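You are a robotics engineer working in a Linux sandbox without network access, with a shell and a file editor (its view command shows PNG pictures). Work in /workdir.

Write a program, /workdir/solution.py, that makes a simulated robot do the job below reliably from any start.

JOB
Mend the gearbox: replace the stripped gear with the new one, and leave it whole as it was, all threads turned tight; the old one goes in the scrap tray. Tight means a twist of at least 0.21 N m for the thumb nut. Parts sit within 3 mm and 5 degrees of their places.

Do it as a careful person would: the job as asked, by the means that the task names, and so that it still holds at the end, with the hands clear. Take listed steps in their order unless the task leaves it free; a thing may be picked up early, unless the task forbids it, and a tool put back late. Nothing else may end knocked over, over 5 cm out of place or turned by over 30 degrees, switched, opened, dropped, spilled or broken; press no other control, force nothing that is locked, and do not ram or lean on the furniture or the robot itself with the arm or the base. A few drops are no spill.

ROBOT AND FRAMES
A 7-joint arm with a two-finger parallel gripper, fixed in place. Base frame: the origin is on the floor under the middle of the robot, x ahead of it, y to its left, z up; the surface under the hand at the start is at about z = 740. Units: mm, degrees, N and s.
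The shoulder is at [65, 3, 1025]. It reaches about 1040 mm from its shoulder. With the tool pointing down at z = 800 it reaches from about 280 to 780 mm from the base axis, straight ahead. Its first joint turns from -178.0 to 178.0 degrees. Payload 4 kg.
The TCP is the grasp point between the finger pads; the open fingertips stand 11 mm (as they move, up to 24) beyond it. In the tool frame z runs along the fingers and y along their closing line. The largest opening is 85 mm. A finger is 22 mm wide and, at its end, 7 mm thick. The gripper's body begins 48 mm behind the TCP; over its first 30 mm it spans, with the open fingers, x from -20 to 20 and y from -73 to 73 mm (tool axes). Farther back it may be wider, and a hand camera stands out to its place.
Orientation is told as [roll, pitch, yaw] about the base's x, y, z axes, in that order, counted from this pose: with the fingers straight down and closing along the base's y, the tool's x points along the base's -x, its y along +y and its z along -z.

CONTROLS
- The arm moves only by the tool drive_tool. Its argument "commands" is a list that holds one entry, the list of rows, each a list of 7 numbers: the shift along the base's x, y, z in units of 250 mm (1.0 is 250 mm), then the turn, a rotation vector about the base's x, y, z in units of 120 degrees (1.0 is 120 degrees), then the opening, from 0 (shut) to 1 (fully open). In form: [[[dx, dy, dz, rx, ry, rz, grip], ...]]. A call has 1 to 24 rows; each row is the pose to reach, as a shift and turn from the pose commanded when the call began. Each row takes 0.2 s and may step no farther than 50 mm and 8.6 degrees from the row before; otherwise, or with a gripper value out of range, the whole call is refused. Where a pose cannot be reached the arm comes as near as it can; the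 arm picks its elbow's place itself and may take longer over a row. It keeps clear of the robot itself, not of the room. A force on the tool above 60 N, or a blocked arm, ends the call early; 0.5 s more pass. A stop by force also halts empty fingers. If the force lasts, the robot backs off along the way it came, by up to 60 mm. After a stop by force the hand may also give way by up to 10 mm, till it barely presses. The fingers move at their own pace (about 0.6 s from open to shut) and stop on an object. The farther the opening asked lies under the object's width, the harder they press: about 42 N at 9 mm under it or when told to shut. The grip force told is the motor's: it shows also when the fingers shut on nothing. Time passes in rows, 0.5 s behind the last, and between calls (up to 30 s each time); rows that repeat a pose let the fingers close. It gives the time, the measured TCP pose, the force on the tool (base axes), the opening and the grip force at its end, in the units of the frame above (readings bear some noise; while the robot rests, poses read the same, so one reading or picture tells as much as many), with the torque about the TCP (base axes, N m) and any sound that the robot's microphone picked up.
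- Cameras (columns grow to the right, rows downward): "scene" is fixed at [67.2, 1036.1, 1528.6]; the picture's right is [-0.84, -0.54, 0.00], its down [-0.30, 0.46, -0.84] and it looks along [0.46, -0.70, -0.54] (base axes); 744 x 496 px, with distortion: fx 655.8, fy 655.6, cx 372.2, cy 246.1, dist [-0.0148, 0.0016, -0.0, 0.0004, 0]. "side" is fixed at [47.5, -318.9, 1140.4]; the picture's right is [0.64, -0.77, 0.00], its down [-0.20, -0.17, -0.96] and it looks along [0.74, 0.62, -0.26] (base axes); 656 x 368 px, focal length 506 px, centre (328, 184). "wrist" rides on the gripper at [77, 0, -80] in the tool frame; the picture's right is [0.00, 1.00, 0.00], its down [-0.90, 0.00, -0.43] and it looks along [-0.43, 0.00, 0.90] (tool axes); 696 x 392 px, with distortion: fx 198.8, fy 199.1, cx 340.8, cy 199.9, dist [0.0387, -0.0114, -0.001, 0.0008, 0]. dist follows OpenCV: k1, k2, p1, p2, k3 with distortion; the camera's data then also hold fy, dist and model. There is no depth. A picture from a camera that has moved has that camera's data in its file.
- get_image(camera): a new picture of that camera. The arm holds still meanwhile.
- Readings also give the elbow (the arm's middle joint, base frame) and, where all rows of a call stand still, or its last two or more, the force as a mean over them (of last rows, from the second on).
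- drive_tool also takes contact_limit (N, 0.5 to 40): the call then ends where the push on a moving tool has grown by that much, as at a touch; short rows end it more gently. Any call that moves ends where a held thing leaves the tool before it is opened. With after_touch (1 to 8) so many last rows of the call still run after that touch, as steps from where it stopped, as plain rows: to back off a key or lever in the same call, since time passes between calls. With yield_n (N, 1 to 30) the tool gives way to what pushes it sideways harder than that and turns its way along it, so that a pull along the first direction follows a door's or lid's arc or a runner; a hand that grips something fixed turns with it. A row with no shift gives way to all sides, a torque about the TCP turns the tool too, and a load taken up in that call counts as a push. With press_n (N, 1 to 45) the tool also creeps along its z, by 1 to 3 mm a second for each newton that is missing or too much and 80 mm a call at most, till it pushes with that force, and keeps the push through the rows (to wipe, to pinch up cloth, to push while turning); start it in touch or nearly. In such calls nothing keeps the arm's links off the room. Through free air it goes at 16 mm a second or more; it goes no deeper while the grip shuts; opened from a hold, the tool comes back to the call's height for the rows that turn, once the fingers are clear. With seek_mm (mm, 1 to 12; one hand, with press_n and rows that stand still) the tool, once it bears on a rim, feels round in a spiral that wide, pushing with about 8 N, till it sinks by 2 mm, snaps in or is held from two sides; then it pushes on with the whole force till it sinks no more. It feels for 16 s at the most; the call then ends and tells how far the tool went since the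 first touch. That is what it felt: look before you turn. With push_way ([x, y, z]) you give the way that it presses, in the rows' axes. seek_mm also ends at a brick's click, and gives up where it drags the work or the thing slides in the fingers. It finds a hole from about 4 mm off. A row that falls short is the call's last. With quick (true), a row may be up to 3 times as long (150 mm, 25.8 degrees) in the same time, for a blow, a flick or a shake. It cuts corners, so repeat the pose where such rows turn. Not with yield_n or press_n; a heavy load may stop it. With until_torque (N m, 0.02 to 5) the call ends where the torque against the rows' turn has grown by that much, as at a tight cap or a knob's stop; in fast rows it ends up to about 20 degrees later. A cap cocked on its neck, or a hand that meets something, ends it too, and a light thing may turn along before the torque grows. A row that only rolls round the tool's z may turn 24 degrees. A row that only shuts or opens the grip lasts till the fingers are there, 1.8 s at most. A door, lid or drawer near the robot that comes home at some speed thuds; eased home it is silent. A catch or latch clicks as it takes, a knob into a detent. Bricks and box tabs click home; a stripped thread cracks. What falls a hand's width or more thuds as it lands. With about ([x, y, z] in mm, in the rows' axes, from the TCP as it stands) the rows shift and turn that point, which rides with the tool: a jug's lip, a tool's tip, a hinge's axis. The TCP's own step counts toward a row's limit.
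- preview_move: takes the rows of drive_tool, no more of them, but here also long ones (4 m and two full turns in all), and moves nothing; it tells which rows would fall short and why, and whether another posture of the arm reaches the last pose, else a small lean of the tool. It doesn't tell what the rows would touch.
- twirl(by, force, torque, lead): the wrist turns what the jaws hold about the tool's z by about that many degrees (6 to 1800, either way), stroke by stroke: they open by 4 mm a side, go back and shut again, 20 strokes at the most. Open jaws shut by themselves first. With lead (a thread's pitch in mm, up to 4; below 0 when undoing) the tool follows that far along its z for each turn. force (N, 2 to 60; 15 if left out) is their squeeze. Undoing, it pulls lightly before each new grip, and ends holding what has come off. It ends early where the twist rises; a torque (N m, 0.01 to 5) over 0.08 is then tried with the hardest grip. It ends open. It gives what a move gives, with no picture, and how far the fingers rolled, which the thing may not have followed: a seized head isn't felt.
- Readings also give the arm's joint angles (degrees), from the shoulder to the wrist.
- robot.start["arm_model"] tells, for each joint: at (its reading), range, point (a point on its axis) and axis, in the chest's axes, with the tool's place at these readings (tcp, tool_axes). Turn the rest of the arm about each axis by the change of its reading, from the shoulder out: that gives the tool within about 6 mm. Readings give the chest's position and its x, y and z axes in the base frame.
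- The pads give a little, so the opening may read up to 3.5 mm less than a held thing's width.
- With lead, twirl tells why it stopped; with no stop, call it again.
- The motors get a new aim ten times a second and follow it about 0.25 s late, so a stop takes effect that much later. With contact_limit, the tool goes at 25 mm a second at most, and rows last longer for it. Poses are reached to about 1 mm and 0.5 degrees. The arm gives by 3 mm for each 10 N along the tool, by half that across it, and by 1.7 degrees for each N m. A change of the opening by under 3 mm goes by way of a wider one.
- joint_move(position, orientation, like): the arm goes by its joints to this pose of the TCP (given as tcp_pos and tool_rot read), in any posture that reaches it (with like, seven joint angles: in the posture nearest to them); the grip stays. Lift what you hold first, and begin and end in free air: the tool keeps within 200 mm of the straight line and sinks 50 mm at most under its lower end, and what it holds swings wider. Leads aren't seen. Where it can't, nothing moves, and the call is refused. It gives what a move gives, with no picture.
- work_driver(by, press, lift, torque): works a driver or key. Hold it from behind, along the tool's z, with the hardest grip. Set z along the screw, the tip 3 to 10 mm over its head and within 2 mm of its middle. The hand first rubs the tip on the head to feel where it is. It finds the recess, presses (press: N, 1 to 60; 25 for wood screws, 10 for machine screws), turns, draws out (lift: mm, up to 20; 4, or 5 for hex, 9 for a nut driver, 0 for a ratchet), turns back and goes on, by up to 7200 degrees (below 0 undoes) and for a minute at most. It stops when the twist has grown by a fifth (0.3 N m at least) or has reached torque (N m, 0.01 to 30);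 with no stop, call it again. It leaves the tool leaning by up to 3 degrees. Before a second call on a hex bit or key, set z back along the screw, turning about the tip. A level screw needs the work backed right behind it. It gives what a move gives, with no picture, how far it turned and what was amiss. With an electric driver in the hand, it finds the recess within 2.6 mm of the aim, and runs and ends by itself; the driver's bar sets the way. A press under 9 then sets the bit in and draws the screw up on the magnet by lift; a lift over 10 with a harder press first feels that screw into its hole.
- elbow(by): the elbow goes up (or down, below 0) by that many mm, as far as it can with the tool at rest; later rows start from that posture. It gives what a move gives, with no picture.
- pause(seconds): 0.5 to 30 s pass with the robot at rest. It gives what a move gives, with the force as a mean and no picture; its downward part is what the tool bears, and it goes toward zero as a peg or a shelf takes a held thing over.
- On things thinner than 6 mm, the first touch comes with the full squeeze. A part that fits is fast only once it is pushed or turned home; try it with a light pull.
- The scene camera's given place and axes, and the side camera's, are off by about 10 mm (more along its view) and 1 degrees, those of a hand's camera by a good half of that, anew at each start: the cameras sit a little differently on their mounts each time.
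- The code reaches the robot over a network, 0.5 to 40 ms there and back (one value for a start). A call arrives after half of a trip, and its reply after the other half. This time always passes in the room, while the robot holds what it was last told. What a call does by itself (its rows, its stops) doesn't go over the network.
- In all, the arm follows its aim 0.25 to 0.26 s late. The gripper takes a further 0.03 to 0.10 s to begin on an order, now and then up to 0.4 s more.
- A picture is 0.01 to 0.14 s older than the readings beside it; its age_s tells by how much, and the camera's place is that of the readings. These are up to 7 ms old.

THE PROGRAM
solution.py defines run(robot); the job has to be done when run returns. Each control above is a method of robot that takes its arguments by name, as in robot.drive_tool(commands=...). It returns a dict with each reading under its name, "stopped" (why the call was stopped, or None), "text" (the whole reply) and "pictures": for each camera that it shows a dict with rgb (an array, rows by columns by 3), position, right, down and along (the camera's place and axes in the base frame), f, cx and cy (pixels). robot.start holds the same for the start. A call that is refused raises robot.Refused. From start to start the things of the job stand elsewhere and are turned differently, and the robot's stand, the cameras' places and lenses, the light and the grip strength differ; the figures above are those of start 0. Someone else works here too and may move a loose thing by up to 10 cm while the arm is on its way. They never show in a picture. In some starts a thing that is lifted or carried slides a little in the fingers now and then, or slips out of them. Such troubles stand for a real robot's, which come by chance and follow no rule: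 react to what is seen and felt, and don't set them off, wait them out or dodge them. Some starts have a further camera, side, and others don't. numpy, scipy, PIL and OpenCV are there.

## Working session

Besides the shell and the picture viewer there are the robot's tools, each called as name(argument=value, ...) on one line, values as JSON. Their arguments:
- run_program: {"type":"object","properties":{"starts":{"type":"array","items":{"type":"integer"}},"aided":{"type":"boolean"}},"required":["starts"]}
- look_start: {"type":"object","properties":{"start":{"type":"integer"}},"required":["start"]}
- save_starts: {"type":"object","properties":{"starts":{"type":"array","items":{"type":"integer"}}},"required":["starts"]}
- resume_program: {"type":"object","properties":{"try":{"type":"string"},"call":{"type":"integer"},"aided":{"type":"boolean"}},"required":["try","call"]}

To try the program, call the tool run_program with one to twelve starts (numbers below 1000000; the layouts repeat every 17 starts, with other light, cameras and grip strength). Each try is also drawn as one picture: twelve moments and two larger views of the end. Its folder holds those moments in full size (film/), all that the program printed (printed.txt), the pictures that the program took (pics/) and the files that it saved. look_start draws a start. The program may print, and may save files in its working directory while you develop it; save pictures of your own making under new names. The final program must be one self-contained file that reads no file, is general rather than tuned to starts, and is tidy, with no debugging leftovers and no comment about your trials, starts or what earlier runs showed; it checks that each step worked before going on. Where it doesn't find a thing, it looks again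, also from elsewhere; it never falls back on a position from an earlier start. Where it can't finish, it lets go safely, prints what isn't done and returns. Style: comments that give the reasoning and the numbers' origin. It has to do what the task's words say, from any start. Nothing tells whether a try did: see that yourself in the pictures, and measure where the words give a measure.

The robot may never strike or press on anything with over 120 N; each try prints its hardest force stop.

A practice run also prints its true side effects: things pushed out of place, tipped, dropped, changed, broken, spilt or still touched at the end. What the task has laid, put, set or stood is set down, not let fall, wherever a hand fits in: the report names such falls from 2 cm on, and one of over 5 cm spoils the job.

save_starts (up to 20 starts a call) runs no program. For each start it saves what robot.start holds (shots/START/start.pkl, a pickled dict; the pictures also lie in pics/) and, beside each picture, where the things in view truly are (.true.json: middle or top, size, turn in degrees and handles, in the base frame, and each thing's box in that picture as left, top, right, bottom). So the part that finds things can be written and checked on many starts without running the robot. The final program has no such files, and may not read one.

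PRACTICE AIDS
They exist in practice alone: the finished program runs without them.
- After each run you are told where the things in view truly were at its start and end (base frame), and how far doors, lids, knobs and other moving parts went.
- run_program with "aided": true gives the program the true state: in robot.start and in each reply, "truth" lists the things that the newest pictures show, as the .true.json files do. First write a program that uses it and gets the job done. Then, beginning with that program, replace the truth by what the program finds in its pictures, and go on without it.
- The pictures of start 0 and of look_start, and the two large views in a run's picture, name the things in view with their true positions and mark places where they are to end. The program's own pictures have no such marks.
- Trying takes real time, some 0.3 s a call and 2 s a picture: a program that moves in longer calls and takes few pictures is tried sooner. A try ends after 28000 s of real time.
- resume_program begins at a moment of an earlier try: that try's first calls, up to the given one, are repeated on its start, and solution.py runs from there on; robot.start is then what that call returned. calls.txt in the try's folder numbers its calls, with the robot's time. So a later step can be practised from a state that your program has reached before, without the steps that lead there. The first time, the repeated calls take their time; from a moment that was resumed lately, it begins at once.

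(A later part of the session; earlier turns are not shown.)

```bash
cd /workdir; cat src/p2.py src/p3.py
```

```text
# ---------------------------------------------------------------- seeing

def fingertip(gap):
    """How far the fingertips stand beyond the TCP: they swing on links 57 mm long."""
    return 24.3 - 57.15 + np.sqrt(57.15 ** 2 - (gap / 2 - 6) ** 2)


class Camera:
    """The wrist camera's lens, and its mount (its pose in the tool frame)."""

    def __init__(self, picture, tool):
        self.matrix = np.array([[picture["f"], 0, picture["cx"]],
                                [0, picture.get("fy", picture["f"]), picture["cy"]], [0, 0, 1]])
        self.dist = np.array(picture.get("dist", np.zeros(5)), float)
        pose = shift(*picture["position"])
        axes = np.transpose([picture[axis] for axis in ("right", "down", "along")])
        pose[:3, :3] = Rotation.from_matrix(axes).as_matrix()
        self.told_mount = self.mount = between(tool, pose)
        rows, columns = picture["rgb"].shape[:2]
        grid = np.dstack(np.meshgrid(np.arange(columns), np.arange(rows))).astype(float)
        flat = cv2.undistortPoints(grid.reshape(-1, 1, 2), self.matrix, self.dist)
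        self.rays = np.dstack([flat.reshape(grid.shape), np.ones((rows, columns))])
        # The lens model folds back in the picture's corners, so these are left out.
        self.usable = np.linalg.norm(grid - self.matrix[:2, 2], axis=2) < 1.55 * picture["f"]

    def pixels(self, points):
        """Pixels of points in the camera's frame; what lies out of sight lands far outside."""
        depth = np.maximum(points[..., 2], 1.0)
        x, y = points[..., 0] / depth, points[..., 1] / depth
        k1, k2, p1, p2, k3 = self.dist
        r2 = np.minimum(x * x + y * y, 3.0)
        gain = 1 + r2 * (k1 + r2 * (k2 + r2 * k3)) + 2 * np.clip(p1 * y + p2 * x, -0.1, 0.1)
        bent = np.stack([x * gain + p2 * r2, y * gain + p1 * r2], -1)
        return np.clip(bent * np.diag(self.matrix)[:2] + self.matrix[:2, 2], -9999, 9999)


class View:
    """One wrist picture, with the tool's pose and the pixels that the hand doesn't hide."""

    def __init__(self, camera, rgb, tool, gap):
        self.camera, self.tool = camera, tool
        self.rgb = np.asarray(rgb, np.float32)
        self.open = camera.usable.astype(np.uint8)
        inner, tip = gap / 2, fingertip(gap)
        pad = list(itertools.product((-11, 11), (inner - 1, inner + 8), (tip, tip - 38)))
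        links = (list(itertools.product((-14, 14), (inner + 5, inner + 20), (tip - 22, tip - 38)))
                 + list(itertools.product((-20, 20), (inner - 3, inner + 38), (tip - 44,)))
                 + list(itertools.product((-20, 20), (0, 76), (-70, -90))))
        for side, corners in itertools.product((-1, 1), (pad, links)):
            self.hide(outward(tool, np.multiply(corners, (1, side, 1))))

    @property
    def pose(self):
        return self.tool @ self.camera.mount

    def project(self, points):
        return self.camera.pixels(inward(self.pose, points))

    def slid_to(self, pose, z):
        """The pose moved along the line of sight to this height."""
        sight = (self.pose - pose)[:3, 3]
        return shift(*sight * (z - pose[2, 3]) / sight[2]) @ pose

    def hide(self, corners):
        """Leave out what lies behind the solid with these corners."""
        hull = cv2.convexHull(self.project(corners).round().astype(np.int32))
        cv2.fillConvexPoly(self.open, hull, 0)
        cv2.polylines(self.open, [hull], True, 0, 4)

    def without(self, things):
        """This view with those things left out."""
        view = copy.copy(self)
        view.open = self.open.copy()
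        for thing in things:
            view.hide(outward(thing.pose, thing.shape.corners))
        return view

    def sample(self, points, blur=0.0):
        """The colours at a grid of points, and which of them are in sight."""
        at = self.project(points).astype(np.float32)
        rgb = cv2.GaussianBlur(self.rgb, (0, 0), blur) if blur else self.rgb
        return (cv2.remap(rgb, at, None, cv2.INTER_LINEAR, borderMode=cv2.BORDER_REPLICATE),
                cv2.remap(self.open, at, None, cv2.INTER_NEAREST) > 0)


def grid_of(half_x, half_y, step, z=0.0):
    x, y = np.meshgrid(*(step * np.arange(-int(half / step), int(half / step) + 1)
                         for half in (half_x, half_y)))
    return np.dstack([x, y, np.full(x.shape, z)])


def hue_of(rgb):
    """log(R / G) and log(B / G), which light and shade hardly change."""
    logs = np.log(np.asarray(rgb) + 6.0)
    return logs[..., ::2] - logs[..., 1:2]


TILE = 10


class Tiles:
    """Small squares of a picture, sampled at every step-th pixel, that hold a shape's edges.

    Metal glares and the hand casts shade, so no colour is assumed: in each tile, every face of
    the shape and the ground take whatever colour fits best there.
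    """

    def __init__(self, view, shape, pose, step):
        self.shape, self.step, self.eye = shape, step, view.pose[:3, 3]
        self.focal = view.camera.matrix[0, 0]
        side = TILE * step
        corners = view.project(outward(pose, shape.corners))
        limit = np.array(view.open.shape[::-1]) - 1
        low = np.clip(corners.min(0) - side / 2, 0, limit).astype(int)
        high = np.clip(corners.max(0) + side / 2, 0, limit).astype(int)
        starts = np.mgrid[low[0]:high[0] + 1:side, low[1]:high[1] + 1:side].reshape(2, -1, 1)
        at = starts + np.mgrid[0:side:step, 0:side:step].reshape(2, 1, -1)
        column, row = np.minimum(at, limit[:, None, None])
        self.rays = view.camera.rays[row, column] @ view.pose[:3, :3].T
        seen = cv2.erode(view.open, np.ones((2 * step - 1,) * 2, np.uint8))[row, column] > 0
        seen &= (column == at[0]) & (row == at[1]) & (self.rays[..., 2] < -0.2)
        self.rays[~seen] = 0, 0, -1
        self.seen = seen[..., None].astype(np.float32)
        areas = self.faces(pose).sum(1)
        keep = (seen.sum(1) > 30) & (areas.max(1) < 0.95 * seen.sum(1))
        self.rays, self.seen = self.rays[keep], self.seen[keep]
        self.count = self.seen.sum((1, 2))
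        rgb = cv2.GaussianBlur(view.rgb, (0, 0), 0.6 * step) if step > 1 else view.rgb
        self.rgb = rgb[row[keep], column[keep]] * self.seen
        self.contrast = self.roughness(self.rgb)

    def faces(self, pose):
        """The share that each prism's top and wall, and last the ground, has of each pixel."""
        eye, rays = inward(pose, self.eye), (self.rays @ pose[:3, :3]).astype(np.float32)
        fall = np.maximum(-rays[..., 2], 0.05)
        slope = (rays[..., 0] + 1j * rays[..., 1]) / fall
        # An edge is blurred over about 1.2 samples to each side.
        sharpness = fall * float(self.focal / (1.2 * self.step * max(eye[2], 30.0)))
        left, shares = self.seen[..., 0], []
        for outline, bottom, top in self.shape.prisms:
            levels = np.linspace(top, bottom, min(6, 1 + int(np.ceil((top - bottom) / 2.5))))
            edges = [outline(complex(*eye[:2]) + slope * float(eye[2] - z)) for z in levels]
            upper = 0.5 - 0.5 * np.tanh(edges[0] * sharpness)
            whole = 0.5 - 0.5 * np.tanh(np.minimum.reduce(edges) * sharpness)
            shares += [left * upper, left * (whole - upper)]
            left = left * (1 - whole)
        return np.stack(shares + [left], -1)

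    def explain(self, pose):
        """The faces' shares, their colours in each tile, and the solver for these colours."""
        faces = self.faces(pose)
        across = faces.transpose(0, 2, 1)
        overlap, unit = across @ faces, np.eye(faces.shape[2], dtype="f")
        overall = np.linalg.solve(overlap.sum(0) + unit, (across @ self.rgb).sum(0) + 60)
        # A face that fills only a few pixels of a tile keeps near its overall colour.
        solver = np.linalg.inv(overlap + 3 * unit) @ across
        return faces, overall + solver @ (self.rgb - faces @ overall), solver

    def roughness(self, rgb):
        """Each tile's squared steps over two samples, with a floor for the camera's grain."""
        rgb, seen = rgb.reshape(-1, TILE, TILE, 3), self.seen.reshape(-1, TILE, TILE, 1)
        across = (rgb[:, 2:] - rgb[:, :-2]) * seen[:, 2:] * seen[:, :-2]
        down = (rgb[:, :, 2:] - rgb[:, :, :-2]) * seen[:, :, 2:] * seen[:, :, :-2]
        return ((across ** 2).sum((1, 2, 3)) + (down ** 2).sum((1, 2, 3))) / (6 * self.count) + 4

    def match(self, pose):
        """The share of the tiles' edges that the shape explains, from 0 to 1."""
        faces, colours, _ = self.explain(pose)
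        share = 1 - self.roughness(self.rgb - faces @ colours) / self.contrast
        return float(np.maximum(share, 0) @ self.count / (self.count.sum() + 100))

    def equations(self, pose, nudges):
        """Normal equations for the amounts of these nudges; cluttered tiles weigh little."""
        faces, colours, solver = self.explain(pose)
        rest = self.rgb - faces @ colours
        spread = (rest ** 2).sum((1, 2)) / (3 * self.count) + 16
        weight = (spread + np.median(np.append(spread, 16)))[:, None, None] ** -0.5
        slopes = []
        for nudge in nudges:
            change = (self.faces(pose @ shift(*nudge)) - faces) @ colours
            slopes.append(((change - faces @ (solver @ change)) * weight).ravel())
        slopes = np.array(slopes, float)
        return slopes @ slopes.T, slopes @ (rest * weight).ravel()


SLIDE, FLAT, UPRIGHT, FREE = (0, 1), (0, 1, 5), (0, 1, 2, 5), (0, 1, 2, 3, 4, 5)


def fit(shape, pose, views, freedom, steps=(1,), axes=np.eye(3)):
    """Move the shape, coarse to fine, until its edges meet the pictures'.

    freedom picks from the shifts along the axes (0 to 2) and the turns about them (3 to 5).
    """
    nudges = np.kron(np.diag([0.05, np.degrees(0.05 / shape.size[0])]), axes)[list(freedom)]
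    for step in steps:
        tiles = [Tiles(view, shape, pose, step) for view in views]
        for _ in range(8):
            matrix, pull = map(sum, zip(*(each.equations(pose, nudges) for each in tiles)))
            amounts = np.linalg.solve(matrix + 0.02 / step ** 2 * np.eye(len(nudges)), pull)
            pose = pose @ shift(*np.clip(amounts, -30 * step, 30 * step) @ nudges)
            if abs(amounts).max() < 0.4 * step ** 2:
                break
    return pose


def match(shape, pose, views):
    return np.mean([Tiles(view, shape, pose, 1).match(pose) for view in views])


def best_of(shape, poses, views):
    return max(poses, key=lambda pose: match(shape, pose, views))


def bore_turn(pose, views):
    """How far a gear's hex is turned from this pose: its corners darken a ring that cuts them."""
    ring = np.exp(1j * np.radians([np.arange(0, 360, 5)]))
    points = outward(pose, np.dstack([6.85 * ring.real, 6.85 * ring.imag, GEAR_THICK * abs(ring)]))
    red = sum(view.sample(points)[0][..., 0] for view in views)
    return np.angle(-(red * ring ** 6).sum(), deg=True) / 6


def settle(shape, rough, views, freedom):
    """The best fit near a rough pose.

    Coarse steps reach farther but are drawn to shadows, so fits with and without them compete.
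    Round things are tried at every turn, since their teeth would hold a fit one tooth off.
    """
    poses = []
    for coarse in ((), (2,), (4, 2)):
        pose = fit(shape, rough, views, SLIDE if shape.round else FLAT, coarse)
        if shape.round:
            tiles = [Tiles(view, shape, pose, 1) for view in views]
            pose = max((pose @ shift(rz=turn) for turn in np.arange(0, shape.symmetry, 2.5)),
                       key=lambda turned: sum(each.match(turned) for each in tiles))
        poses.append(fit(shape, pose, views, freedom))
    pose = best_of(shape, poses, views)
    if shape is SMALL_GEAR:     # it has no holes, so only its bore tells one tooth from the next
        pose = pose @ shift(rz=15 * round(bore_turn(pose, views) / 15))
    return fit(shape, pose, views, freedom)


def top_hue(shape, pose, view):
    outline, _, top = shape.prisms[-1]
    points = grid_of(*shape.size, 1.0, top)
    rgb, seen = view.sample(outward(pose, points))
    seen &= outline(points[..., 0] + 1j * points[..., 1]) < -1
    return np.median(hue_of(rgb[seen]), 0) if seen.any() else np.full(2, np.nan)


def search(shape, view, middle, reach, grey=0.0, count=3):
    """Rough level poses where the shape may stand, at middle's height and within reach of it.

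    The picture is redrawn as seen from above. A place scores by how much of the colours' spread
    is explained by parting them into the shape's tops, its holes and the ground around it.
    """
    step = float(np.clip(np.sqrt(np.prod(shape.size)) / 18, 1.2, 6.0))
    points = outward(shift(*middle[:3, 3]), grid_of(*[reach + shape.size[0]] * 2, step, shape.height))
    rgb, seen = view.sample(points, blur=0.25 * step)
    if not seen.any():
        return []
    left, top, width, height = cv2.boundingRect(seen.astype(np.uint8))
    points, rgb, seen = (each[top:top + height, left:left + width] for each in (points, rgb, seen))
    colour = np.dstack([hue_of(rgb) - grey, 0.7 * np.log(rgb.mean(2) / 128 + 0.05)])
    layers = (np.dstack([colour, np.ones(seen.shape)]) * seen[..., None]).astype(np.float32)
    power = (layers[..., :3] ** 2).sum(2)
    near = np.linalg.norm(points[..., :2] - middle[:2, 3], axis=2) <= reach
    stencil = grid_of(*[np.hypot(*shape.size) + 4 * step] * 2, step)
    stencil = stencil[..., 0] + 1j * stencil[..., 1]

    def summed(image, mask):
        return cv2.filter2D(image, -1, mask, borderType=cv2.BORDER_CONSTANT)

    best, best_yaw = np.zeros(seen.shape), np.zeros(seen.shape)
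    for yaw in np.arange(0, shape.symmetry, np.degrees(5 * step / shape.size[0])):
        flat = stencil * np.exp(-1j * np.radians(yaw))
        edges = [outline(flat) for outline, _, _ in shape.prisms]
        solid, band = edges[-1] < 0, abs(edges[-1]) < 4 * step
        within = box(*np.multiply(shape.size, 1.7), 0.85 * min(shape.size))(flat) < 0
        mark = (edges[0] < 0) & (len(edges) > 1)
        masks = np.array([solid & band & ~mark, mark, ~solid & band & within,
                          ~solid & band & ~within & ~mark], np.float32)
        sums = [summed(layers, mask) for mask in masks if mask.any()]
        whole = sum(sums)
        explained = [(each[..., :3] ** 2).sum(2) / (each[..., 3] + 0.01) for each in sums + [whole]]
        spread = summed(power, masks.sum(0)) - explained[-1] + 0.01 * masks.sum()
        score = (sum(explained[:-1]) - explained[-1]) / spread * whole[..., 3] / masks.sum()
        score *= near & shape.hue(*(sums[0][..., k] / (sums[0][..., 3] + 0.01) for k in (0, 1)))
        best_yaw[score > best] = yaw
        best = np.maximum(best, score)
    poses = []
    while len(poses) < count and best.max() > 0.1:
        row, column = np.unravel_index(best.argmax(), best.shape)
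        poses.append(shift(*points[row, column, :2], middle[2, 3], rz=best_yaw[row, column]))
        SCORES.append(best.max())  # DEV
        cv2.circle(best, (int(column), int(row)), int(min(shape.size) / step), 0, -1)
    return poses
SCORES=[]  # DEV


# ---------------------------------------------------------------- moving

DOWN = np.diag([-1.0, 1.0, -1.0, 1.0])      # the tool's axes with the fingers straight down
WIDE_OPEN = 85.0


def tool_pose(point, yaw, lean_x=0.0, lean_y=0.0):
    return shift(*point, lean_x, lean_y) @ shift(rz=yaw) @ DOWN


def bearing(pose):
    return np.degrees(np.arctan2(pose[1, 3], pose[0, 3]))


def tool_numbers(pose):
    """Position, yaw and lean of a tool pose.

    The last joint's stops lie where the camera faces the robot, so the yaw is counted from there
    and a move between two yaws never runs into them.
    """
    yaw = bearing(pose) + (yaw_of(pose @ DOWN) - bearing(pose)) % 360
    lean = Rotation.from_matrix((pose @ DOWN @ shift(rz=-yaw))[:3, :3]).as_rotvec(degrees=True)
    return np.array([*pose[:3, 3], yaw, *lean[:2]])


def hand_points(*gaps):
    """Points on the fingers at these openings, and on the body, camera and wrist (tool frame)."""
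    points = (list(itertools.product((-20, 20), (0, 36, 73), (-48,)))
              + list(itertools.product((60, 100), (0, 45), (-62, -100)))
              + list(itertools.product((-45, 45), (45,), (-110, -200))))
    for gap in gaps:
        tip = fingertip(gap)
        for x in (-11, -5, 0, 5, 11):
            points += [(x, gap / 2, tip), (x, gap / 2 + 7, tip), (x, gap / 2 + 8, tip - 14),
                       (1.3 * x, gap / 2 + 20, tip - 24), (1.8 * x, gap / 2 + 38, tip - 46)]
    return np.concatenate([points, np.multiply(points, (1, -1, 1))])


class Hand:
    """The arm, the gripper and the wrist camera.

    Rows count from the commanded pose, which no reading tells, and each move ends a fresh half
    millimetre beside it. So the commanded pose (aim) is kept here, and averaged with readings.
    """

    def __init__(self, robot):
        self.robot = robot
        self.read(robot.start)
        self.forget_aim()
        self.opening = WIDE_OPEN
        self.camera = Camera(robot.start["pictures"]["wrist"], self.pose)
        model = robot.start["arm_model"]
        joints = np.array(model["point"])
        self.shoulder = robot.start["chest position"] + np.array([*joints[0, :2], joints[1, 2]])
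        self.length = np.linalg.norm(model["tcp"] - joints[5])
        self.stretch = np.linalg.norm(joints[3] - joints[1]) + np.linalg.norm(joints[5] - joints[3])

    def read(self, reply):
        self.pose = shift(*reply["tcp_pos"])
        self.pose[:3, :3] = Rotation.from_euler("xyz", reply["tool_rot"], degrees=True).as_matrix()
        self.pose = self.pose @ DOWN
        self.force = np.array(reply.get("mean force", reply["force"]))
        self.twist = reply["ft_torque"][2]
        self.gap = reply["finger_gap"]

    def forget_aim(self):
        self.aim, self.readings = self.pose, 1

    def spare_reach(self, pose):
        """How much farther the wrist could go out; the elbow needs 8 mm to stay bent."""
        wrist = outward(pose, (0, 0, -self.length))
        return self.stretch - 8 - np.linalg.norm(wrist - self.shoulder)

    def drawn_in(self, pose):
        """The pose, moved toward the robot until it is in easy reach."""
        for _ in range(60):
            if self.spare_reach(pose) < 8:
                pose = shift(*-0.01 * pose[:2, 3]) @ pose
        return pose

    def swing_to(self, point):
        """Go by the joints, elbow up, camera on the far side: the last joint is then mid-range."""
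        self.read(self.robot.joint_move(position=list(point), orientation=[0, 0, 180],
                                        like=[0, 35, 0, 60, 0, 85, 0]))
        self.forget_aim()

    def drive(self, rows, **limits):
        """Run rows of (shift in mm, turn in degrees, gap); tell whether a limit ended them."""
        rows, start = np.array(rows, float), self.aim
        units = [250] * 3 + [120] * 3 + [WIDE_OPEN]
        reply = self.robot.drive_tool(commands=[(rows / units).tolist()], **limits)
        self.read(reply)
        self.opening, why, done = rows[-1, 6], reply["stopped"] or "", rows[-1, :6]
        touched = "as was asked" in why
        if touched:     # guarded moves are straight, and the aim stays on their line
            done = done * ((self.pose - start)[:3, 3] @ done[:3]) / (done[:3] @ done[:3] + 1e-9)
        self.aim = shift(0, 0, 0, *done[3:]) @ start
        self.aim[:3, 3] = start[:3, 3] + done[:3]
        miss = between(self.aim, self.pose)
        miss = np.append(miss[:3, 3], Rotation.from_matrix(miss[:3, :3]).as_rotvec(degrees=True))
        note("drive", len(rows), limits, tool_numbers(self.pose), "miss", miss, "F", self.force, "Tz", self.twist, "gap", self.gap, why[:70])  # DEV
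        if touched:
            return True
        if why or abs(miss).max() > 6:
            self.forget_aim()
            if "torque grew" in why:
                return True
            raise Trouble(why or "the arm fell short of its aim")
        if np.linalg.norm(self.force) < 2 and done.any():
            self.readings = min(self.readings + 1, 12)
            self.aim = self.aim @ shift(*miss / self.readings)
        return False

    def go(self, *goals, speed=200.0, gap=None, rest=0, **limits):
        """Move in straight lines through the goals; tell whether a touch ended the move."""
        path, start = [], tool_numbers(self.aim)
        for goal in map(tool_numbers, goals):
            way = goal - start
            count = 1 + int(max(np.linalg.norm(way[:3]) / (0.2 * speed), np.linalg.norm(way[3:]) / 7.5))
            path += list(np.linspace(start, goal, count + 1)[1:])
            start = goal
        path = [tool_pose(each[:3], *each[3:]) for each in path + [start] * rest]
        for first in range(0, len(path), 24):
            rows = [[*(pose - self.aim)[:3, 3],
                     *Rotation.from_matrix(pose[:3, :3] @ self.aim[:3, :3].T).as_rotvec(degrees=True),
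                     self.opening if gap is None else gap] for pose in path[first:first + 24]]
            if self.drive(rows, **limits):
                return True
        return False

    def grip(self, gap):
        self.drive([[0, 0, 0, 0, 0, 0, gap]])

    def roll(self, angle, step=23.5, **limits):
        """Turn about the upright tool's own axis, which may go faster than other moves."""
        turns = np.linspace(0, angle, 2 + int(abs(angle) / step))[1:]
        return self.drive([[0, 0, 0, *(-turn * self.aim[:3, 2]), self.opening] for turn in turns],
                          **limits)

    def look(self):
        rgb = self.robot.get_image(camera="wrist")["pictures"]["wrist"]["rgb"]
        return View(self.camera, rgb, self.pose, self.gap)
```

```bash
cd /workdir; cat src/p4.py
```

```text
# ---------------------------------------------------------------- knowing where things are

TRAVEL = 108.0      # TCP height at which a held part clears the studs by 17 mm
WORK_YAW = 270.0    # fingers closing across the gearbox; the camera stays clear of the leaflet
SEEN = 0.2          # a true fit explains more of the edges than this, a chance one much less


class Thing:
    """A loose thing. A part also has a width for the fingers and a seat in the gearbox."""

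    def __init__(self, name, shape, width=0.0, seat=None, post_top=SHAFT_TOP):
        self.name, self.shape, self.width = name, shape, width
        self.sides = [NUT, UPTURNED_NUT] if shape is NUT else [shape]
        self.seat, self.post_top = seat, post_top
        self.pose = None        # where it was last seen, put or lost
        self.fitted = False     # known to sit in its seat


class Bench:
    """What stands where, and the looking that keeps it up to date."""

    def __init__(self, hand):
        self.hand = hand
        self.nuts = [Thing("thumb nut", NUT, 28.5, shift(at, 0, NUT_LEVEL), STUD_TOP)
                     for at in (-STUD, STUD)]
        self.cover = Thing("cover", COVER, 36, shift(0, 0, COVER_LEVEL), STUD_TOP)
        self.small = Thing("small gear", SMALL_GEAR, 29.5, shift(SHAFT_A, 0, UPPER_GEAR))
        self.large = Thing("large gear", LARGE_GEAR, 52, shift(SHAFT_B, 0, UPPER_GEAR))
        self.old = Thing("stripped gear", OLD_GEAR, 44.5, shift(SHAFT_A, 0, LOWER_GEAR))
        self.new = Thing("new gear", NEW_GEAR, 44.5, self.old.seat)
        self.tray = Thing("scrap tray", TRAY)
        self.things = [*self.nuts, self.cover, self.small, self.large, self.old, self.new, self.tray]
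        self.gearbox = self.board = self.rails = None
        self.level = TABLE_Z + BOARD_THICK      # the board's top
        self.grey = np.zeros(2)                 # the hue that this camera gives bare metal
        self.bias = np.eye(4)                   # corrects what shade does to the plate's edges
        self.recent = []                        # the last few views
        self.blocked = []                       # places where something unseen was felt

    def travel(self, goal, **options):
        """Go up, over and down, passing above everything on the board."""
        high = [raised(pose, max(0.0, self.level + TRAVEL - pose[2, 3])) for pose in (self.hand.aim, goal)]
        stops = [self.hand.aim, *high, goal]
        self.hand.go(*[b for a, b in zip(stops, stops[1:]) if b is goal or abs(a - b).max() > 3], **options)

    def look_from(self, pose):
        # A picture may be 0.14 s old, so the arm rests a row before it.
        self.travel(self.hand.drawn_in(pose), gap=WIDE_OPEN, rest=1)
        return self.look()

    def look(self):
        self.recent = self.recent[-5:] + [self.hand.look()]
        return self.recent[-1]

    # The first look round

    def survey(self):
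        """Find the gearbox and calibrate on it, then find the board and what lies on it."""
        self.hand.camera.mount = self.hand.camera.told_mount
        for point in ((620, 0), (560, 220), (560, -220), (450, 0)):
            self.hand.swing_to((*point, TABLE_Z + 300))
            guess = self.spot_bearings(self.hand.look(), shift(*point, self.level), 550)
            if guess:
                break
        else:
            raise Trouble("no gearbox in sight")
        self.calibrate(guess[0])
        for part in self.things[:-2]:
            part.fitted = True
        self.move_gearbox(self.gearbox)
        overview = self.look_from(self.station(0, -60, 290))
        self.find_board(overview)
        calibrated, self.bias = self.gearbox, np.eye(4)
        self.find_gearbox()
        if apart(self.gearbox, calibrated) < 1.5:
            self.bias = between(self.gearbox, calibrated)
        for thing in (self.tray, self.new):
            thing.pose = next(self.sightings(thing), None)
            if thing.pose is None:
                raise Trouble(f"no {thing.name} in sight")
            check(thing)  # DEV
        return True

    def spot_bearings(self, view, middle, reach):
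        """The gearbox's pose and its two seals' poses: black rings at the shafts' distance, with
        the blue gear under one. Wood on both sides tells it from its print on the leaflet."""
        # Until it is calibrated the camera may misjudge the distance, and so the size, by 20 mm.
        seals = [fit(SEAL, seed, [view], (0, 1, 2), (1, 1)) for off in (0, 16, -16)
                 for seed in search(SEAL, view, raised(middle, SEAL_LEVEL + off), reach, count=4)]
        scored = [(match(SEAL, seal, [view]), seal) for seal in seals]
        for (score_a, a), (score_b, b) in sorted(itertools.permutations(scored, 2),
                                                 key=lambda pair: -pair[0][0] * pair[1][0]):
            if min(score_a, score_b) < 0.2:
                continue
            pair = np.array([view.slid_to(seal, middle[2, 3] + SEAL_LEVEL)[:3, 3] for seal in (a, b)])
            along = pair[0] - pair[1]
            if not 0.8 < np.linalg.norm(along) / (SHAFT_A - SHAFT_B) < 1.2:
                continue
            pose = shift(*pair[0], rz=np.degrees(np.arctan2(along[1], along[0])))
            pose = pose @ shift(-SHAFT_A, 0, -SEAL_LEVEL)

            def hues(x, y, z, *half):
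                rgb, seen = view.sample(outward(pose @ shift(x, y, z), grid_of(*half, 2.0)))
                return hue_of(rgb[seen] if seen.any() else np.ones((1, 3)))

            grey = np.median(hues(-4, 0, SEAL_LEVEL, 34, 12), 0)
            blue_a, blue_b = (is_blue(*(hues(x, 0, UPPER_GEAR + GEAR_THICK, 16, 34) - grey).T).mean()
                              for x in (SHAFT_A, SHAFT_B))
            wood = min(is_yellowish(*(hues(0, y, 0, 100, 20) - grey).T).mean() for y in (-75, 75))
            if blue_b > max(0.03, blue_a) and wood > 0.3:
                return pose, pair
        return None

    def calibrate(self, guess):
        """Solve for the camera's mount and the gearbox's pose from many views of the seals.

        Turns show the mount's sideways error, leans its height, and shifts its roll.
        """
        camera, sights, views = self.hand.camera, [], []
        self.gearbox, unknowns = guess, np.zeros(10)

        def errors(values):
            camera.mount = camera.told_mount @ shift(*values[:6])
            self.gearbox = guess @ shift(*values[6:9], rz=values[9])
            seals = outward(self.gearbox, [(SHAFT_A, 0, SEAL_LEVEL), (SHAFT_B, 0, SEAL_LEVEL)])
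            # The told figures hold the answer in place until there are views enough.
            doubt = 0.15 * values / [15, 15, 15, 1.5, 1.5, 1.5, 50, 50, 10, 20]
            return np.concatenate([(view.project(seals) - pixels).ravel()
                                   for view, pixels in zip(views, sights)] + [doubt])

        for x, y, height, *turns in (
                (-20, 0, 170, 180), (-20, 100, 120, 180), (-20, -100, 120, 180), (-70, 0, 110, 180),
                (0, 0, 110, 180, 0, -22), (0, 0, 115, 180, 22), (0, 0, 115, 180, -22),
                (0, 0, 110, 135), (0, 0, 110, 90), (0, 60, 110, 90), (0, 0, 110, 225),
                (-70, -40, 110, 270), (0, -60, 110, 270), (0, 0, 110, 270)):
            point = self.gearbox[:3, 3] + (x, y, height)
            view = self.look_from(tool_pose(point, *turns))
            found = self.spot_bearings(view, self.gearbox, 70)
            if found:
                views.append(view)
                sights.append(view.project(found[1]))
                unknowns = least_squares(errors, unknowns, loss="soft_l1", f_scale=0.2).x
                errors(unknowns)
            if not views or abs(unknowns[8]) > 30:
                raise Trouble("the gearbox's bearings are not where they seemed to be")
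        note("calibrated", len(views), unknowns, np.linalg.norm(errors(unknowns)[:-10].reshape(-1, 2), axis=1)); keep("mount", camera.mount); keep("gearbox", self.gearbox)  # DEV
        if len(views) < 10 or np.percentile(abs(errors(unknowns)), 85) > 0.8:
            raise Trouble("the views of the gearbox disagree")
        self.level = self.gearbox[2, 3]
        strips = np.concatenate([grid_of(90, 2, 2.0, PLATE_THICK) + (0, y, 0) for y in (-34, 34)])
        rgb, seen = views[-1].sample(outward(self.gearbox, strips))
        self.grey = np.median(hue_of(rgb[seen]), 0)

    def station(self, left, ahead, height):
        """A pose for a wide look, placed from the board's middle (at first from the gearbox)."""
        middle = self.gearbox if self.board is None else self.board
        return tool_pose(middle[:3, 3] + (ahead, left, height), 180, 0, -12)

    def find_board(self, view):
        seeds = search(BOARD, view, self.gearbox, 200, self.grey, count=1)
        if not seeds:
            raise Trouble("no board under the gearbox")
        board = settle(BOARD, seeds[0], [view], FLAT)
        self.board = board if inward(board, (0, 0, 0))[1] > 0 else board @ shift(rz=180)
        view = self.look_from(tool_pose(outward(self.board @ RAILS_ON_BOARD, (0, 30, 150)), 180))
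        rails = fit(RAILS, self.board @ RAILS_ON_BOARD, [view], FLAT, (2, 1))
        note("board", numbers(self.board), "rails", numbers(between(self.board, rails)), match(RAILS, rails, [view]))  # DEV
        self.rails = rails if match(RAILS, rails, [view]) > SEEN else self.board @ RAILS_ON_BOARD

    # Following the gearbox, which stands loose on the board

    def move_gearbox(self, pose):
        self.gearbox = pose
        for part in self.things:
            if part.fitted:
                part.pose = pose @ part.seat

    def find_gearbox(self):
        """Measure the base plate's place anew, always with the same two views and an empty hand."""
        for _ in range(3):
            views = self.look_at(self.gearbox)
            seeds = search(PLATE, views[0], self.gearbox, 130, self.grey, count=1)
            known = [thing for thing in self.things if thing.pose is not None]
            views = [view.without(known) for view in views]
            pose = settle(PLATE, self.gearbox, views, FLAT)
            for other in (settle(PLATE, seed, views, FLAT) for seed in seeds):
                if match(PLATE, other, views) > 1.3 * match(PLATE, pose, views):
                    pose = shift(*other[:3, 3], rz=yaw_of(pose) + wrap(yaw_of(other) - yaw_of(pose), 180))
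            note("plate", numbers(pose), "moved", numbers(between(self.gearbox, pose @ self.bias)), match(PLATE, pose, views))  # DEV
            if match(PLATE, pose, views) > SEEN:
                stayed = apart(pose, self.gearbox) < 5
                self.move_gearbox(pose @ self.bias)
                if stayed:
                    return
        raise Trouble("the gearbox is no longer to be seen")

    # Finding loose things

    def look_at(self, pose):
        """Two views of a place: from straight above it, then with the fingers above it."""
        above = tool_pose((*pose[:2, 3], self.level + TRAVEL), WORK_YAW)
        if self.hand.spare_reach(above) < 0 or self.leaflet_distance(outward(above, hand_points())).min() < 20:
            above = tool_pose(above[:3, 3] - (20, 0, 0), 180, 0, -14)
        return [self.look_from(above @ shift(-60)), self.look_from(above)]

    def plausible(self, thing, pose, views):
        """Whether this fit is the thing itself: not its twin, its print, or a chance pattern."""
        twin = any(other is not thing and other.name == thing.name and apart(other.pose, pose) < 12
                   for other in self.things)
        note("  candidate", thing.name, numbers(pose), np.array([match(thing.shape, pose, [view]) for view in views]), top_hue(thing.shape, pose, views[-1]) - self.grey)  # DEV
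        return (not twin and self.leaflet_distance(pose[:3, 3]) > 0
                and match(thing.shape, pose, views) > SEEN
                and min(match(thing.shape, pose, [view]) for view in views) > SEEN / 2
                and thing.shape.hue(*(top_hue(thing.shape, pose, views[-1]) - self.grey)))

    def sightings(self, thing):
        """Look over the bench from one station after another, and yield where the thing seems."""
        for station in ((0, -40, 190), (-230, -40, 190), (230, -40, 190), (0, -240, 220),
                        (-420, -160, 220), (420, -160, 220)):
            view = self.look_from(self.station(*station))
            middle = levelled(view.pose, self.level)
            poses = [settle(thing.shape, seed, [view], UPRIGHT)
                     for seed in search(thing.shape, view, middle, 330, self.grey, count=4)]
            for pose in sorted(poses, key=lambda pose: -match(thing.shape, pose, [view])):
                if self.plausible(thing, pose, [view]):
                    yield pose

    def guesses(self, thing, near, views):
        """Poses that the thing may have in two close views: as expected, else at any height."""
        shape = thing.shape
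        expected = [near]
        if thing.seat is not None and apart(near, self.gearbox @ thing.seat) < 100:
            expected.append(self.gearbox @ thing.seat)
        yield from sorted((settle(shape, pose, views, FREE) for pose in expected),
                          key=lambda pose: -match(shape, pose, views))
        for height in (0, 20, 40):
            for seed in search(shape, views[-1], levelled(near, self.level + height), 140, self.grey):
                pose = settle(shape, seed, views[-1:], UPRIGHT)
                # One view leaves the distance unsure; the other picks it along the line of sight.
                pose = best_of(shape, [views[-1].slid_to(pose, pose[2, 3] + up)
                                       for up in range(-15, 16, 3)], views)
                yield settle(shape, fit(shape, pose, views, FREE, (2, 1)), views, FREE)

    def floor_under(self, thing, pose):
        """The height above the board at which the thing would lie flat in this place."""
        if thing.seat is not None and apart(pose, self.gearbox @ thing.seat) < 6:
            return thing.seat[2, 3]
        floors = [(PLATE, self.gearbox, PLATE_THICK), (BOARD, self.board, 0.0)]
        if thing is self.cover:
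            floors.insert(0, (RAILS, self.rails, RAIL_HEIGHT))
        elif thing is not self.tray:
            floors.insert(0, (TRAY, self.tray.pose, TRAY_FLOOR))
        return next((height for shape, place, height in floors
                     if all(abs(between(place, pose)[:2, 3]) < shape.size)), -BOARD_THICK)

    def rested(self, thing, pose, views):
        """The thing's upper side and final pose. A free fit is unsure of height and tilt, so it
        has to be clearly better than a level one, and that better than one lying on the floor."""
        floor = self.level + self.floor_under(thing, pose)
        choices = [(0.85, FREE, pose), (0.92, UPRIGHT, levelled(pose, pose[2, 3])),
                   (1.0, FLAT, levelled(pose, floor))]
        fits = [(weight, side, fit(side, start, views, freedom, (1, 1)))
                for side in thing.sides for weight, freedom, start in choices]
        note("  rested", np.array([match(side, each, views) for _, side, each in fits]))  # DEV
        return max(fits, key=lambda each: each[0] * match(*each[1:], views))[1:]

    def find(self, thing):
        """Measure the thing from close by: where it should be, else wherever it is sighted."""
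        for near in itertools.chain([thing.pose], self.sightings(thing)):
            for _ in range(3):
                views = self.look_at(near)
                pose = next((guess for guess in self.guesses(thing, near, views)
                             if self.plausible(thing, guess, views)), None)
                if pose is None:
                    break
                if apart(pose, near) < 30:
                    thing.shape, thing.pose = self.rested(thing, pose, views)
                    check(thing)  # DEV
                    return
                near = pose
        raise Trouble(f"the {thing.name} is nowhere to be seen")

    # Room to work in

    def leaflet_distance(self, points):
        """The leaflet, 420 wide, rises at 53 degrees from 20 mm behind the board's far edge."""
        x, y, z = np.moveaxis(inward(self.board, points), -1, 0)
        return np.maximum(0.8 * (y + 170) + 0.6 * (z + BOARD_THICK), abs(x) - 240)

    def distances(self, points, but):
        """The points' least distance from each thing that stands on the bench."""
        others = [(FRAME, self.gearbox), (RAILS, self.rails)]
        others += [(thing.shape, thing.pose) for thing in self.things if thing is not but]
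        return np.array([shape.distance(inward(pose, points)).min(-1) for shape, pose in others])

    def awkwardness(self, tool, part, opening):
        """A cost for holding the part with the tool in this pose; infinite if it can't be done."""
        spare = self.hand.spare_reach(raised(tool, self.level + TRAVEL - tool[2, 3]))
        yaw = tool_numbers(tool)[3]
        if spare < 0 or not 35 < yaw - bearing(tool) < 325:
            return np.inf
        points = outward(tool, hand_points(part.width, opening))
        room = np.append(self.distances(points, part),
                         [BOARD.distance(inward(self.board, points)).min(),
                          self.leaflet_distance(points).min() - 8])
        if room.min() < 0.5:
            return np.inf
        return ((np.maximum(6 - room, 0) ** 2).sum() + 0.3 * tilt_of(tool) + 0.3 * max(10 - spare, 0)
                + 0.02 * abs(yaw - WORK_YAW))

    def looks_bare(self, pose, shape):
        """Whether the newest view of this place shows plain wood: things may have been moved."""
        if any(apart(pose, place) < 60 for place in self.blocked):
            return False
        for view in reversed(self.recent):
            rgb, seen = view.sample(outward(pose, grid_of(*np.add(shape.size, 4), 3.0)))
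            if seen.mean() > 0.8:
                return is_yellowish(*(hue_of(rgb[seen]) - self.grey).T).mean() > 0.95
        return True

    def free_places(self, part):
        """Level poses where the part can wait with room for the fingers, the handiest first."""
        length, width = part.shape.size
        spine = grid_of(length - width, 0, 6.0, 1.0)[0]
        places = []
        if part is self.cover:      # on the rails the pads get its whole edge
            for x, y in itertools.product((0, -15, 15, -30, 30), (0, 10, -10)):
                pose = self.rails @ shift(x, y, RAIL_HEIGHT)
                room = self.distances(outward(raised(pose, -RAIL_HEIGHT), spine), part)
                if np.delete(room, 1).min() > width + 10:
                    places.append((abs(x) + abs(y) - 1000, pose))
        for x, y in itertools.product(range(-360, 361, 15), range(-105, 106, 15)):
            pose = self.board @ shift(x, y)
            if abs(x) + length < 390 and self.distances(outward(pose, spine), part).min() > width + 26:
                places.append((apart(pose, self.gearbox @ part.seat) - 0.5 * y, pose))
        places = [pose for _, pose in sorted(places, key=lambda place: place[0])
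                  if part is self.cover or box(264, 56)(complex(*inward(self.rails, pose[:3, 3])[:2])) > width]
        return itertools.chain((pose for pose in places if self.looks_bare(pose, part.shape)), places)
```

```bash
cd /workdir; head -c 29000 src/p5.py
```

```text
# ---------------------------------------------------------------- the repair

STROKE = 235.0      # a nut's turn per grip: ten quick rows, well inside the last joint's range
LIGHT_GRIP = 24.0   # about 14 N on a nut: enough to spin it, too little to drag the gearbox
TIGHT = 0.31        # 0.21 N m and three times the sensor's noise; at 0.55 the gearbox would turn


class Repair:
    """The handling of the parts. Each step returns True once it has seen its aim reached."""

    def __init__(self, robot):
        self.robot = robot
        self.hand = Hand(robot)
        self.bench = Bench(self.hand)
        self.held = None        # the part being carried
        self.in_hand = None     # its pose in the tool frame
        self.opening = WIDE_OPEN    # the gap that frees it
        self.tight = set()      # the nuts that were felt to be tight

    def persist(self, step, *arguments):
        """Repeat a step, with an empty hand each time, until it finds its work done."""
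        why = "it did not stay in place"
        for _ in range(8):
            try:
                self.let_go()
                if step(*arguments):
                    return
            except (Trouble, self.robot.Refused) as trouble:
                why = trouble
                say("  trouble:", str(why)[:90])  # DEV
        raise Trouble(why)

    # Taking and leaving

    def holds(self, part):
        return abs(self.hand.gap - part.width) < 4

    def grasps(self, part):
        """Tool poses that hold the part by its rim, with a cost for each.

        Leaning about the closing line keeps the pads flat on the rim and adds reach.
        """
        if part is self.bench.cover:
            # Held 11 mm off its middle, the fingers pass the large gear beneath it.
            places = [(shift(x, rz=yaw), abs(x - 11)) for x in (11, -10, 25, -30, 45) for yaw in (0, 180)]
            above = -3.5 if abs(part.pose[2, 3] - self.bench.level) > 6 else 1.0
        else:
            # With the fingers square to a gear's hex, they will stand square to the gearbox.
            places = [(shift(rz=yaw), abs(wrap(yaw, 60)) / 6 * (part not in self.bench.nuts))
                      for yaw in range(0, 360, 10)]
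            above = 2.5
        for (place, cost), lean in itertools.product(places, range(-28, 29, 4)):
            for height in {above, max(above, 1.0), 2.5 if above < 2 else 6.0}:
                slant = np.sin(np.radians(lean))
                tip = shift(-3 * slant, 0, height + 11 * abs(slant), ry=lean)
                yield (part.pose @ place @ tip @ shift(z=fingertip(part.width)) @ DOWN,
                       cost + 0.2 * abs(lean) + 8 * (height - above))

    def close_on(self, part, tool, opening):
        """Come down round the part, feeling the last of the way, and shut the fingers."""
        hand, self.opening = self.hand, opening
        over = raised(tool, 16) @ shift(y=-16 * tool[2, 1])     # in the plane of the pads
        self.bench.travel(raised(over, self.bench.level + TRAVEL - over[2, 3]), gap=opening)
        hand.go(over)
        if hand.go(tool, speed=20, contact_limit=5):
            if np.linalg.norm((hand.pose - tool)[:3, 3]) > 3:
                raise Trouble(f"the fingers met something on their way to the {part.name}")
            hand.go(raised(hand.aim, 1 + fingertip(part.width) - fingertip(opening)))
        hand.grip(0)
        if not self.holds(part):
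            raise Trouble(f"the fingers shut to {hand.gap:.0f} mm, which is not the {part.name}")
        # The fingers draw the part to their middle, and square the cover to their pads.
        self.in_hand = between(hand.pose, part.pose)
        if part is self.bench.cover:
            self.in_hand = shift(rz=-np.degrees(self.in_hand[1, 0] * np.sign(self.in_hand[0, 0]))) @ self.in_hand
        self.in_hand[1, 3] = 0

    def take(self, part):
        """Grip the part where it was just found, and draw it up off whatever it is on."""
        self.tight.discard(part)
        if part in self.bench.nuts and self.on_post(part):
            self.unscrew(part)
        else:
            choices = [(cost + extra + self.bench.awkwardness(tool, part, opening), tool, opening)
                       for tool, cost in self.grasps(part)
                       for opening, extra in ((part.width + 14, 0), (part.width + 7, 6))]
            cost, tool, opening = min(choices, key=lambda choice: choice[0])
            note("grasp", part.name, cost, tool_numbers(tool), opening)  # DEV
            if cost == np.inf:
                raise Trouble(f"there is no room to grip the {part.name}")
            self.close_on(part, tool, opening)
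        self.held, part.fitted = part, False
        self.draw_up()

    def draw_up(self):
        """Within the gearbox, lift gently until the held part is off the posts."""
        hand, bench, part = self.hand, self.bench, self.held
        pose = hand.pose @ self.in_hand
        rise = bench.level + part.post_top + 3 - pose[2, 3]
        if rise < 0 or FRAME.distance(inward(bench.gearbox, pose[:3, 3])) > part.shape.size[1]:
            return
        goal = raised(hand.aim, rise)
        for _ in range(4):
            # The arm gives 0.15 mm per newton across: moving by as much takes the side load off.
            goal = shift(*0.15 * hand.force[:2]) @ goal
            if not hand.go(goal, speed=25, contact_limit=8):
                return
        self.release()
        raise Trouble(f"the {part.name} is wedged")

    def release(self):
        if self.held:
            self.held.pose, self.held = self.hand.pose @ self.in_hand, None
        if self.hand.opening < self.opening:
            self.hand.grip(min(WIDE_OPEN, max(self.opening, self.hand.gap + 7)))
        rise = self.bench.level + TRAVEL - self.hand.aim[2, 3]
        if rise > 3:
            self.hand.go(raised(self.hand.aim, rise))

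    def let_go(self):
        """Empty the hand safely: set down what it still holds, and rise clear."""
        part = self.held
        if part:
            self.hand.go(self.hand.aim, rest=4)     # after a slip, arm and fingers come to rest
            self.hand.forget_aim()
            if self.holds(part):
                self.draw_up()
                self.park()
            else:
                part.pose, self.held = levelled(self.hand.pose @ self.in_hand, self.bench.level), None
        self.release()

    def tool_for(self, poses):
        """The handiest tool pose that puts the held part in one of these poses, or None."""
        tools = [pose @ np.linalg.inv(self.in_hand) for pose in poses]
        costs = [self.bench.awkwardness(tool, self.held, self.opening) + tilt_of(pose)
                 for tool, pose in zip(tools, poses)]
        return tools[np.argmin(costs)] if min(costs) < np.inf else None

    def set_down(self, tool):
        """Lower the held part until it is felt to rest, and only then open."""
        self.bench.travel(raised(tool, 30), speed=150)      # no loose thing is as high
        self.hand.go(raised(tool, -6), speed=14, contact_limit=3)
        if (self.hand.pose - tool)[2, 3] > 10:              # more than a part can have slid
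            self.bench.blocked.append(tool @ self.in_hand)
            raise Trouble(f"something lies where the {self.held.name} was to go")
        self.release()

    def park(self):
        turns = range(0, 360, 15 if self.held.shape.round else 180)
        for place in self.bench.free_places(self.held):
            tool = self.tool_for([place @ shift(rz=turn) for turn in turns])
            if tool is not None:
                return self.set_down(tool)
        raise Trouble(f"there is no free place for the {self.held.name}")

    def turn_over(self, nut):
        """Right a nut that fell on its head: two quarter turns, with a new grip while it stands
        on its rim. Each turn runs from a lean of -20, with the camera low, to 70, with the wrist low."""
        self.take(nut)
        for place in self.bench.free_places(nut):
            first = self.tool_for([place @ shift(rz=turn) for turn in range(0, 360, 15)])
            # The height of the wheel's middle, and where the pads' tips are from there.
            tools = [shift(*place[:3, 3], rz=bearing(place)) @ tool_pose((0, 0, height), 180, 0, -lean)
                     @ shift(aside, 0, beyond - fingertip(nut.width))
                     for lean, height, aside, beyond in ((-20, 4.9, -2, 0.5), (70, 14.9, -2, 0.5),
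                                                         (-20, 14.9, 5, 4), (70, 9.0, 5, 4))]
            points = np.concatenate([outward(tool, hand_points(50)) for tool in tools])
            if (first is not None and self.bench.distances(points, nut).min() > 20
                    and all(self.bench.awkwardness(tool, nut, 50) < np.inf for tool in tools)):
                break
        else:
            raise Trouble("there is no room to turn the thumb nut over")
        self.set_down(first)
        for grip, turned in (tools[:2], tools[2:]):
            self.close_on(nut, grip, 50)
            self.held = nut
            self.set_down(turned)
        nut.shape, nut.pose = NUT, place

    # Fitting

    def on_post(self, part):
        pose = between(self.bench.gearbox, part.pose)
        return apart(pose, part.seat) < 4 and part.seat[2, 3] - 4 < pose[2, 3] < part.post_top - 2

    def seated(self, part):
        pose = between(self.bench.gearbox @ part.seat, part.pose)
        note("seated?", part.name, numbers(pose))  # DEV
        return (np.linalg.norm(pose[:2, 3]) < 2.5 and -4 < pose[2, 3] < 2.5
                and np.radians(tilt_of(pose)) * part.shape.size[0] < 2)

    def check_hold(self):
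        """Measure the part between the pads. It may have slid in their plane, but one view tells
        depth and tilt poorly, so each is freed only where that clearly fits better."""
        part, view = self.held, self.bench.look()
        across, up = self.in_hand[1, :3], (0, 0, 1)
        axes, expected = np.array([np.cross(across, up), across, up]), view.tool @ self.in_hand
        needed = SEEN / 2
        for freedom, sinks in (((0, 5), [0]), ((0, 2, 5), [0, 3, 6, 9]), ((0, 2, 4, 5), [0, 3, 6, 9])):
            pose = best_of(part.shape, [fit(part.shape, raised(expected, -sink), [view], freedom, steps, axes)
                                        for sink in sinks for steps in ((1, 1), (2, 1, 1))], [view])
            score = match(part.shape, pose, [view])
            note("hold", part.name, numbers(between(expected, pose)), score, score > needed)  # DEV
            if score > needed:
                self.in_hand = between(view.tool, pose)
                # A part that has sunk looks much like one that has moved aside.
                needed = score if apart(pose, expected) > 0.9 else 1.1 * score + 0.03
        part.pose = expected; check(part)  # DEV
        part.pose = view.tool @ self.in_hand; check(part)  # DEV

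    def insert(self):
        """Lower the held part over its posts, until it is felt to rest on its seat or thread."""
        hand, bench, part = self.hand, self.bench, self.held
        home = raised(part.seat, THREAD if part in bench.nuts else 0)
        depth = part.post_top - home[2, 3]

        def tool_at_home():
            tool = self.tool_for([bench.gearbox @ home @ shift(rz=turn)
                                  for turn in range(0, 360, part.shape.symmetry)])
            if tool is None:
                raise Trouble(f"the {part.name} can't be fitted as it is held")
            return tool

        bench.travel(raised(tool_at_home(), depth + 17), speed=150, rest=1)
        self.check_hold()
        goal = aim = tool_at_home()
        hand.go(raised(goal, depth + 3), speed=25)
        # The play is about as small as the arm's scatter. Where the part lands on an edge, it is
        # lifted a little and tried again on a widening spiral; pushing would tip it in the fingers.
        lowest, tries = np.inf, 0
        while tries < 14:
            hand.go(raised(aim, -5), speed=7, contact_limit=3)
            short, push = (hand.pose - goal)[2, 3], hand.force[:2]
            note("insert", part.name, "short %.1f" % short, tries)  # DEV
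            if short < 2:
                return
            say("   peck", part.name, "short %.1f" % short, tries, push)  # DEV
            if short < lowest - 2:
                lowest, tries, goal = short, 0, aim
            if np.linalg.norm(push) > 2:    # it rubs on a post, which pushes it the way to go
                goal = shift(*0.6 * push / np.linalg.norm(push)) @ goal
            radius, angle = 0.5 * np.sqrt(tries), 2.4 * tries
            turn = np.degrees(0.7 / part.shape.size[0]) * (0, 1, -1)[tries % 3]
            aim = shift(radius * np.cos(angle), radius * np.sin(angle)) @ goal
            aim = aim @ self.in_hand @ shift(rz=turn) @ np.linalg.inv(self.in_hand)
            hand.go(raised(hand.aim, 1.5), raised(aim, short + 1.5))
            tries += 1
        raise Trouble(f"the {part.name} stops {short:.0f} mm short of its seat")

    # The thumb nuts

    def nut_tool(self, nut, height, yaw):
        """The tool pose on a nut this far above its seat; yaw counts from the wrist's mid-range."""
        seat = self.bench.gearbox @ nut.seat
        return tool_pose(outward(seat, (0, 0, height + 3 + fingertip(nut.width))), bearing(seat) + 180 + yaw)

    def regrip_nut(self, nut, height, yaw, gap):
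        hand, tool = self.hand, self.nut_tool(nut, height, yaw)
        hand.grip(self.opening)
        hand.roll(tool_numbers(tool)[3] - tool_numbers(hand.aim)[3])
        hand.go(tool)
        hand.grip(gap)
        if not self.holds(nut) or hand.gap < LIGHT_GRIP + 1.5:
            raise Trouble("the thumb nut is not between the fingers")

    def nut_height(self, nut):
        return max(0.0, nut.pose[2, 3] - self.bench.level - NUT_LEVEL)

    def unscrew(self, nut):
        """Turn the nut up its thread, until a light pull draws it off."""
        hand, height, lead = self.hand, self.nut_height(nut), PITCH * STROKE / 360
        self.close_on(nut, self.nut_tool(nut, height + lead / 2, -STROKE / 2), nut.width + 11)
        nut.fitted = False
        for _ in range(18):
            hand.roll(STROKE)
            height = min(height + lead, THREAD)
            nut.pose = raised(self.bench.gearbox @ nut.seat, height)
            if height == THREAD and not hand.go(raised(hand.aim, 4), speed=10, contact_limit=4):
                self.in_hand = between(hand.aim, raised(nut.pose, 4))
                self.in_hand[:2, 3] = 0
                return
            self.regrip_nut(nut, height + lead / 2, -STROKE / 2, LIGHT_GRIP)
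        raise Trouble("the thumb nut does not come off")

    def screw_down(self, nut):
        """Spin the nut down with a light grip until it is stiff, then tighten it."""
        hand, height, lead = self.hand, self.nut_height(nut), PITCH * STROKE / 360
        for _ in range(20):
            self.regrip_nut(nut, max(height, 0), STROKE / 2, LIGHT_GRIP)
            hand.go(raised(hand.aim, -lead))    # about 3 N down, which starts the thread
            stiff = hand.roll(-STROKE, until_torque=0.14)
            height -= lead
            nut.pose = raised(self.bench.gearbox @ nut.seat, max(height, 0))
            if (stiff or height < -2 * lead) and self.tighten(nut, max(height, 0)):
                say("   tight at height %.1f" % height)  # DEV
                return
        raise Trouble("the thumb nut does not get tight")

    def tighten(self, nut, height):
        """Turn on in small steps with the full grip, until the twist reads tight twice running."""
        self.regrip_nut(nut, height, 40, 0)
        before = 0.0
        for _ in range(40):
            self.hand.roll(-2)
            if min(before, self.hand.twist) >= TIGHT:
                return True
            before = self.hand.twist
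        return False

    # The steps

    def locate(self, part):
        """Measure the part, and first the gearbox if it lies there: any touch may have shifted it."""
        if apart(part.pose, self.bench.gearbox @ part.seat) < 15:
            self.bench.find_gearbox()
        if not part.fitted:
            self.bench.find(part)

    def take_off(self, part):
        self.locate(part)
        outline = outward(between(self.bench.gearbox, part.pose), grid_of(*part.shape.size, 4.0))
        if not part.fitted and (outline[..., 2].max() < 4 or FRAME.distance(outline * (1, 1, 0)).min() > 0):
            return True
        self.take(part)
        self.park()
        return False

    def scrap(self, part):
        bench = self.bench
        bench.find(bench.tray)
        self.locate(part)
        inside = between(bench.tray.pose, part.pose)
        if abs(inside[:2, 3]).max() < 32 and inside[2, 3] < TRAY_FLOOR + 6:
            return True
        self.take(part)
        # If the tray is beyond the upright hand's reach, the gear touches down on its near edge.
        poses = [shift(*outward(bench.tray.pose, (0, 0, TRAY_FLOOR + 23 * np.sin(np.radians(lean)))),
                       rz=bearing(bench.tray.pose)) @ shift(ry=-lean) @ shift(rz=turn)
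                 for lean in range(0, 25, 2) for turn in range(0, 360, 15)]
        tool = self.tool_for(poses)
        note("scrap", None if tool is None else tool_numbers(tool))  # DEV
        if tool is None:
            raise Trouble("the scrap tray is out of reach")
        self.set_down(tool)
        return False

    def put_on(self, part):
        self.bench.find_gearbox()
        self.bench.find(part)
        part.fitted = self.seated(part)
        if not part.fitted:
            self.take(part)
            self.insert()
            self.release()
        return part.fitted

    def screw_on(self, nut):
        self.bench.find_gearbox()
        self.bench.find(nut)
        nut.fitted = nut in self.tight and self.seated(nut)
        if nut.fitted:
            return True
        if nut.shape is UPTURNED_NUT:
            self.turn_over(nut)
            return False
        self.take(nut)
        self.insert()
        nut.pose, self.held = self.hand.pose @ self.in_hand, None
        self.screw_down(nut)
        self.tight.add(nut)
        return False

    def withdraw(self):
        self.hand.go(self.hand.drawn_in(raised(self.hand.aim, 100)))
        return True

    def steps(self):
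        bench = self.bench
        # The large gear overhangs the stripped one, so it has to come off as well.
        above = [bench.cover, bench.small, bench.large]
        yield "find the gearbox, the new gear and the tray", bench.survey
        for part in bench.nuts + above:
            yield f"take off the {part.name}", self.take_off, part
        yield "put the stripped gear in the scrap tray", self.scrap, bench.old
        for part in [bench.new] + above[::-1]:
            yield f"fit the {part.name}", self.put_on, part
        for nut in bench.nuts:
            yield f"screw the {nut.name} tight", self.screw_on, nut
        yield "take the hand away", self.withdraw


def run(robot):
    robot = Spy(robot)  # DEV
    repair = Repair(robot)
    steps = list(repair.steps())
    for number, (name, *step) in enumerate(steps):
        say(name)  # DEV
        try:
            repair.persist(*step)
        except Trouble as trouble:
            print(f"Could not {name}: {trouble}.")
            print("Not done:", "; ".join(later[0] for later in steps[number:]))
            try:
                repair.persist(lambda: True)
            except Trouble as last:
                print(f"The hand could not be cleared: {last}.")
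            return
    print("The gearbox is mended and the stripped gear lies in the scrap tray.")
```

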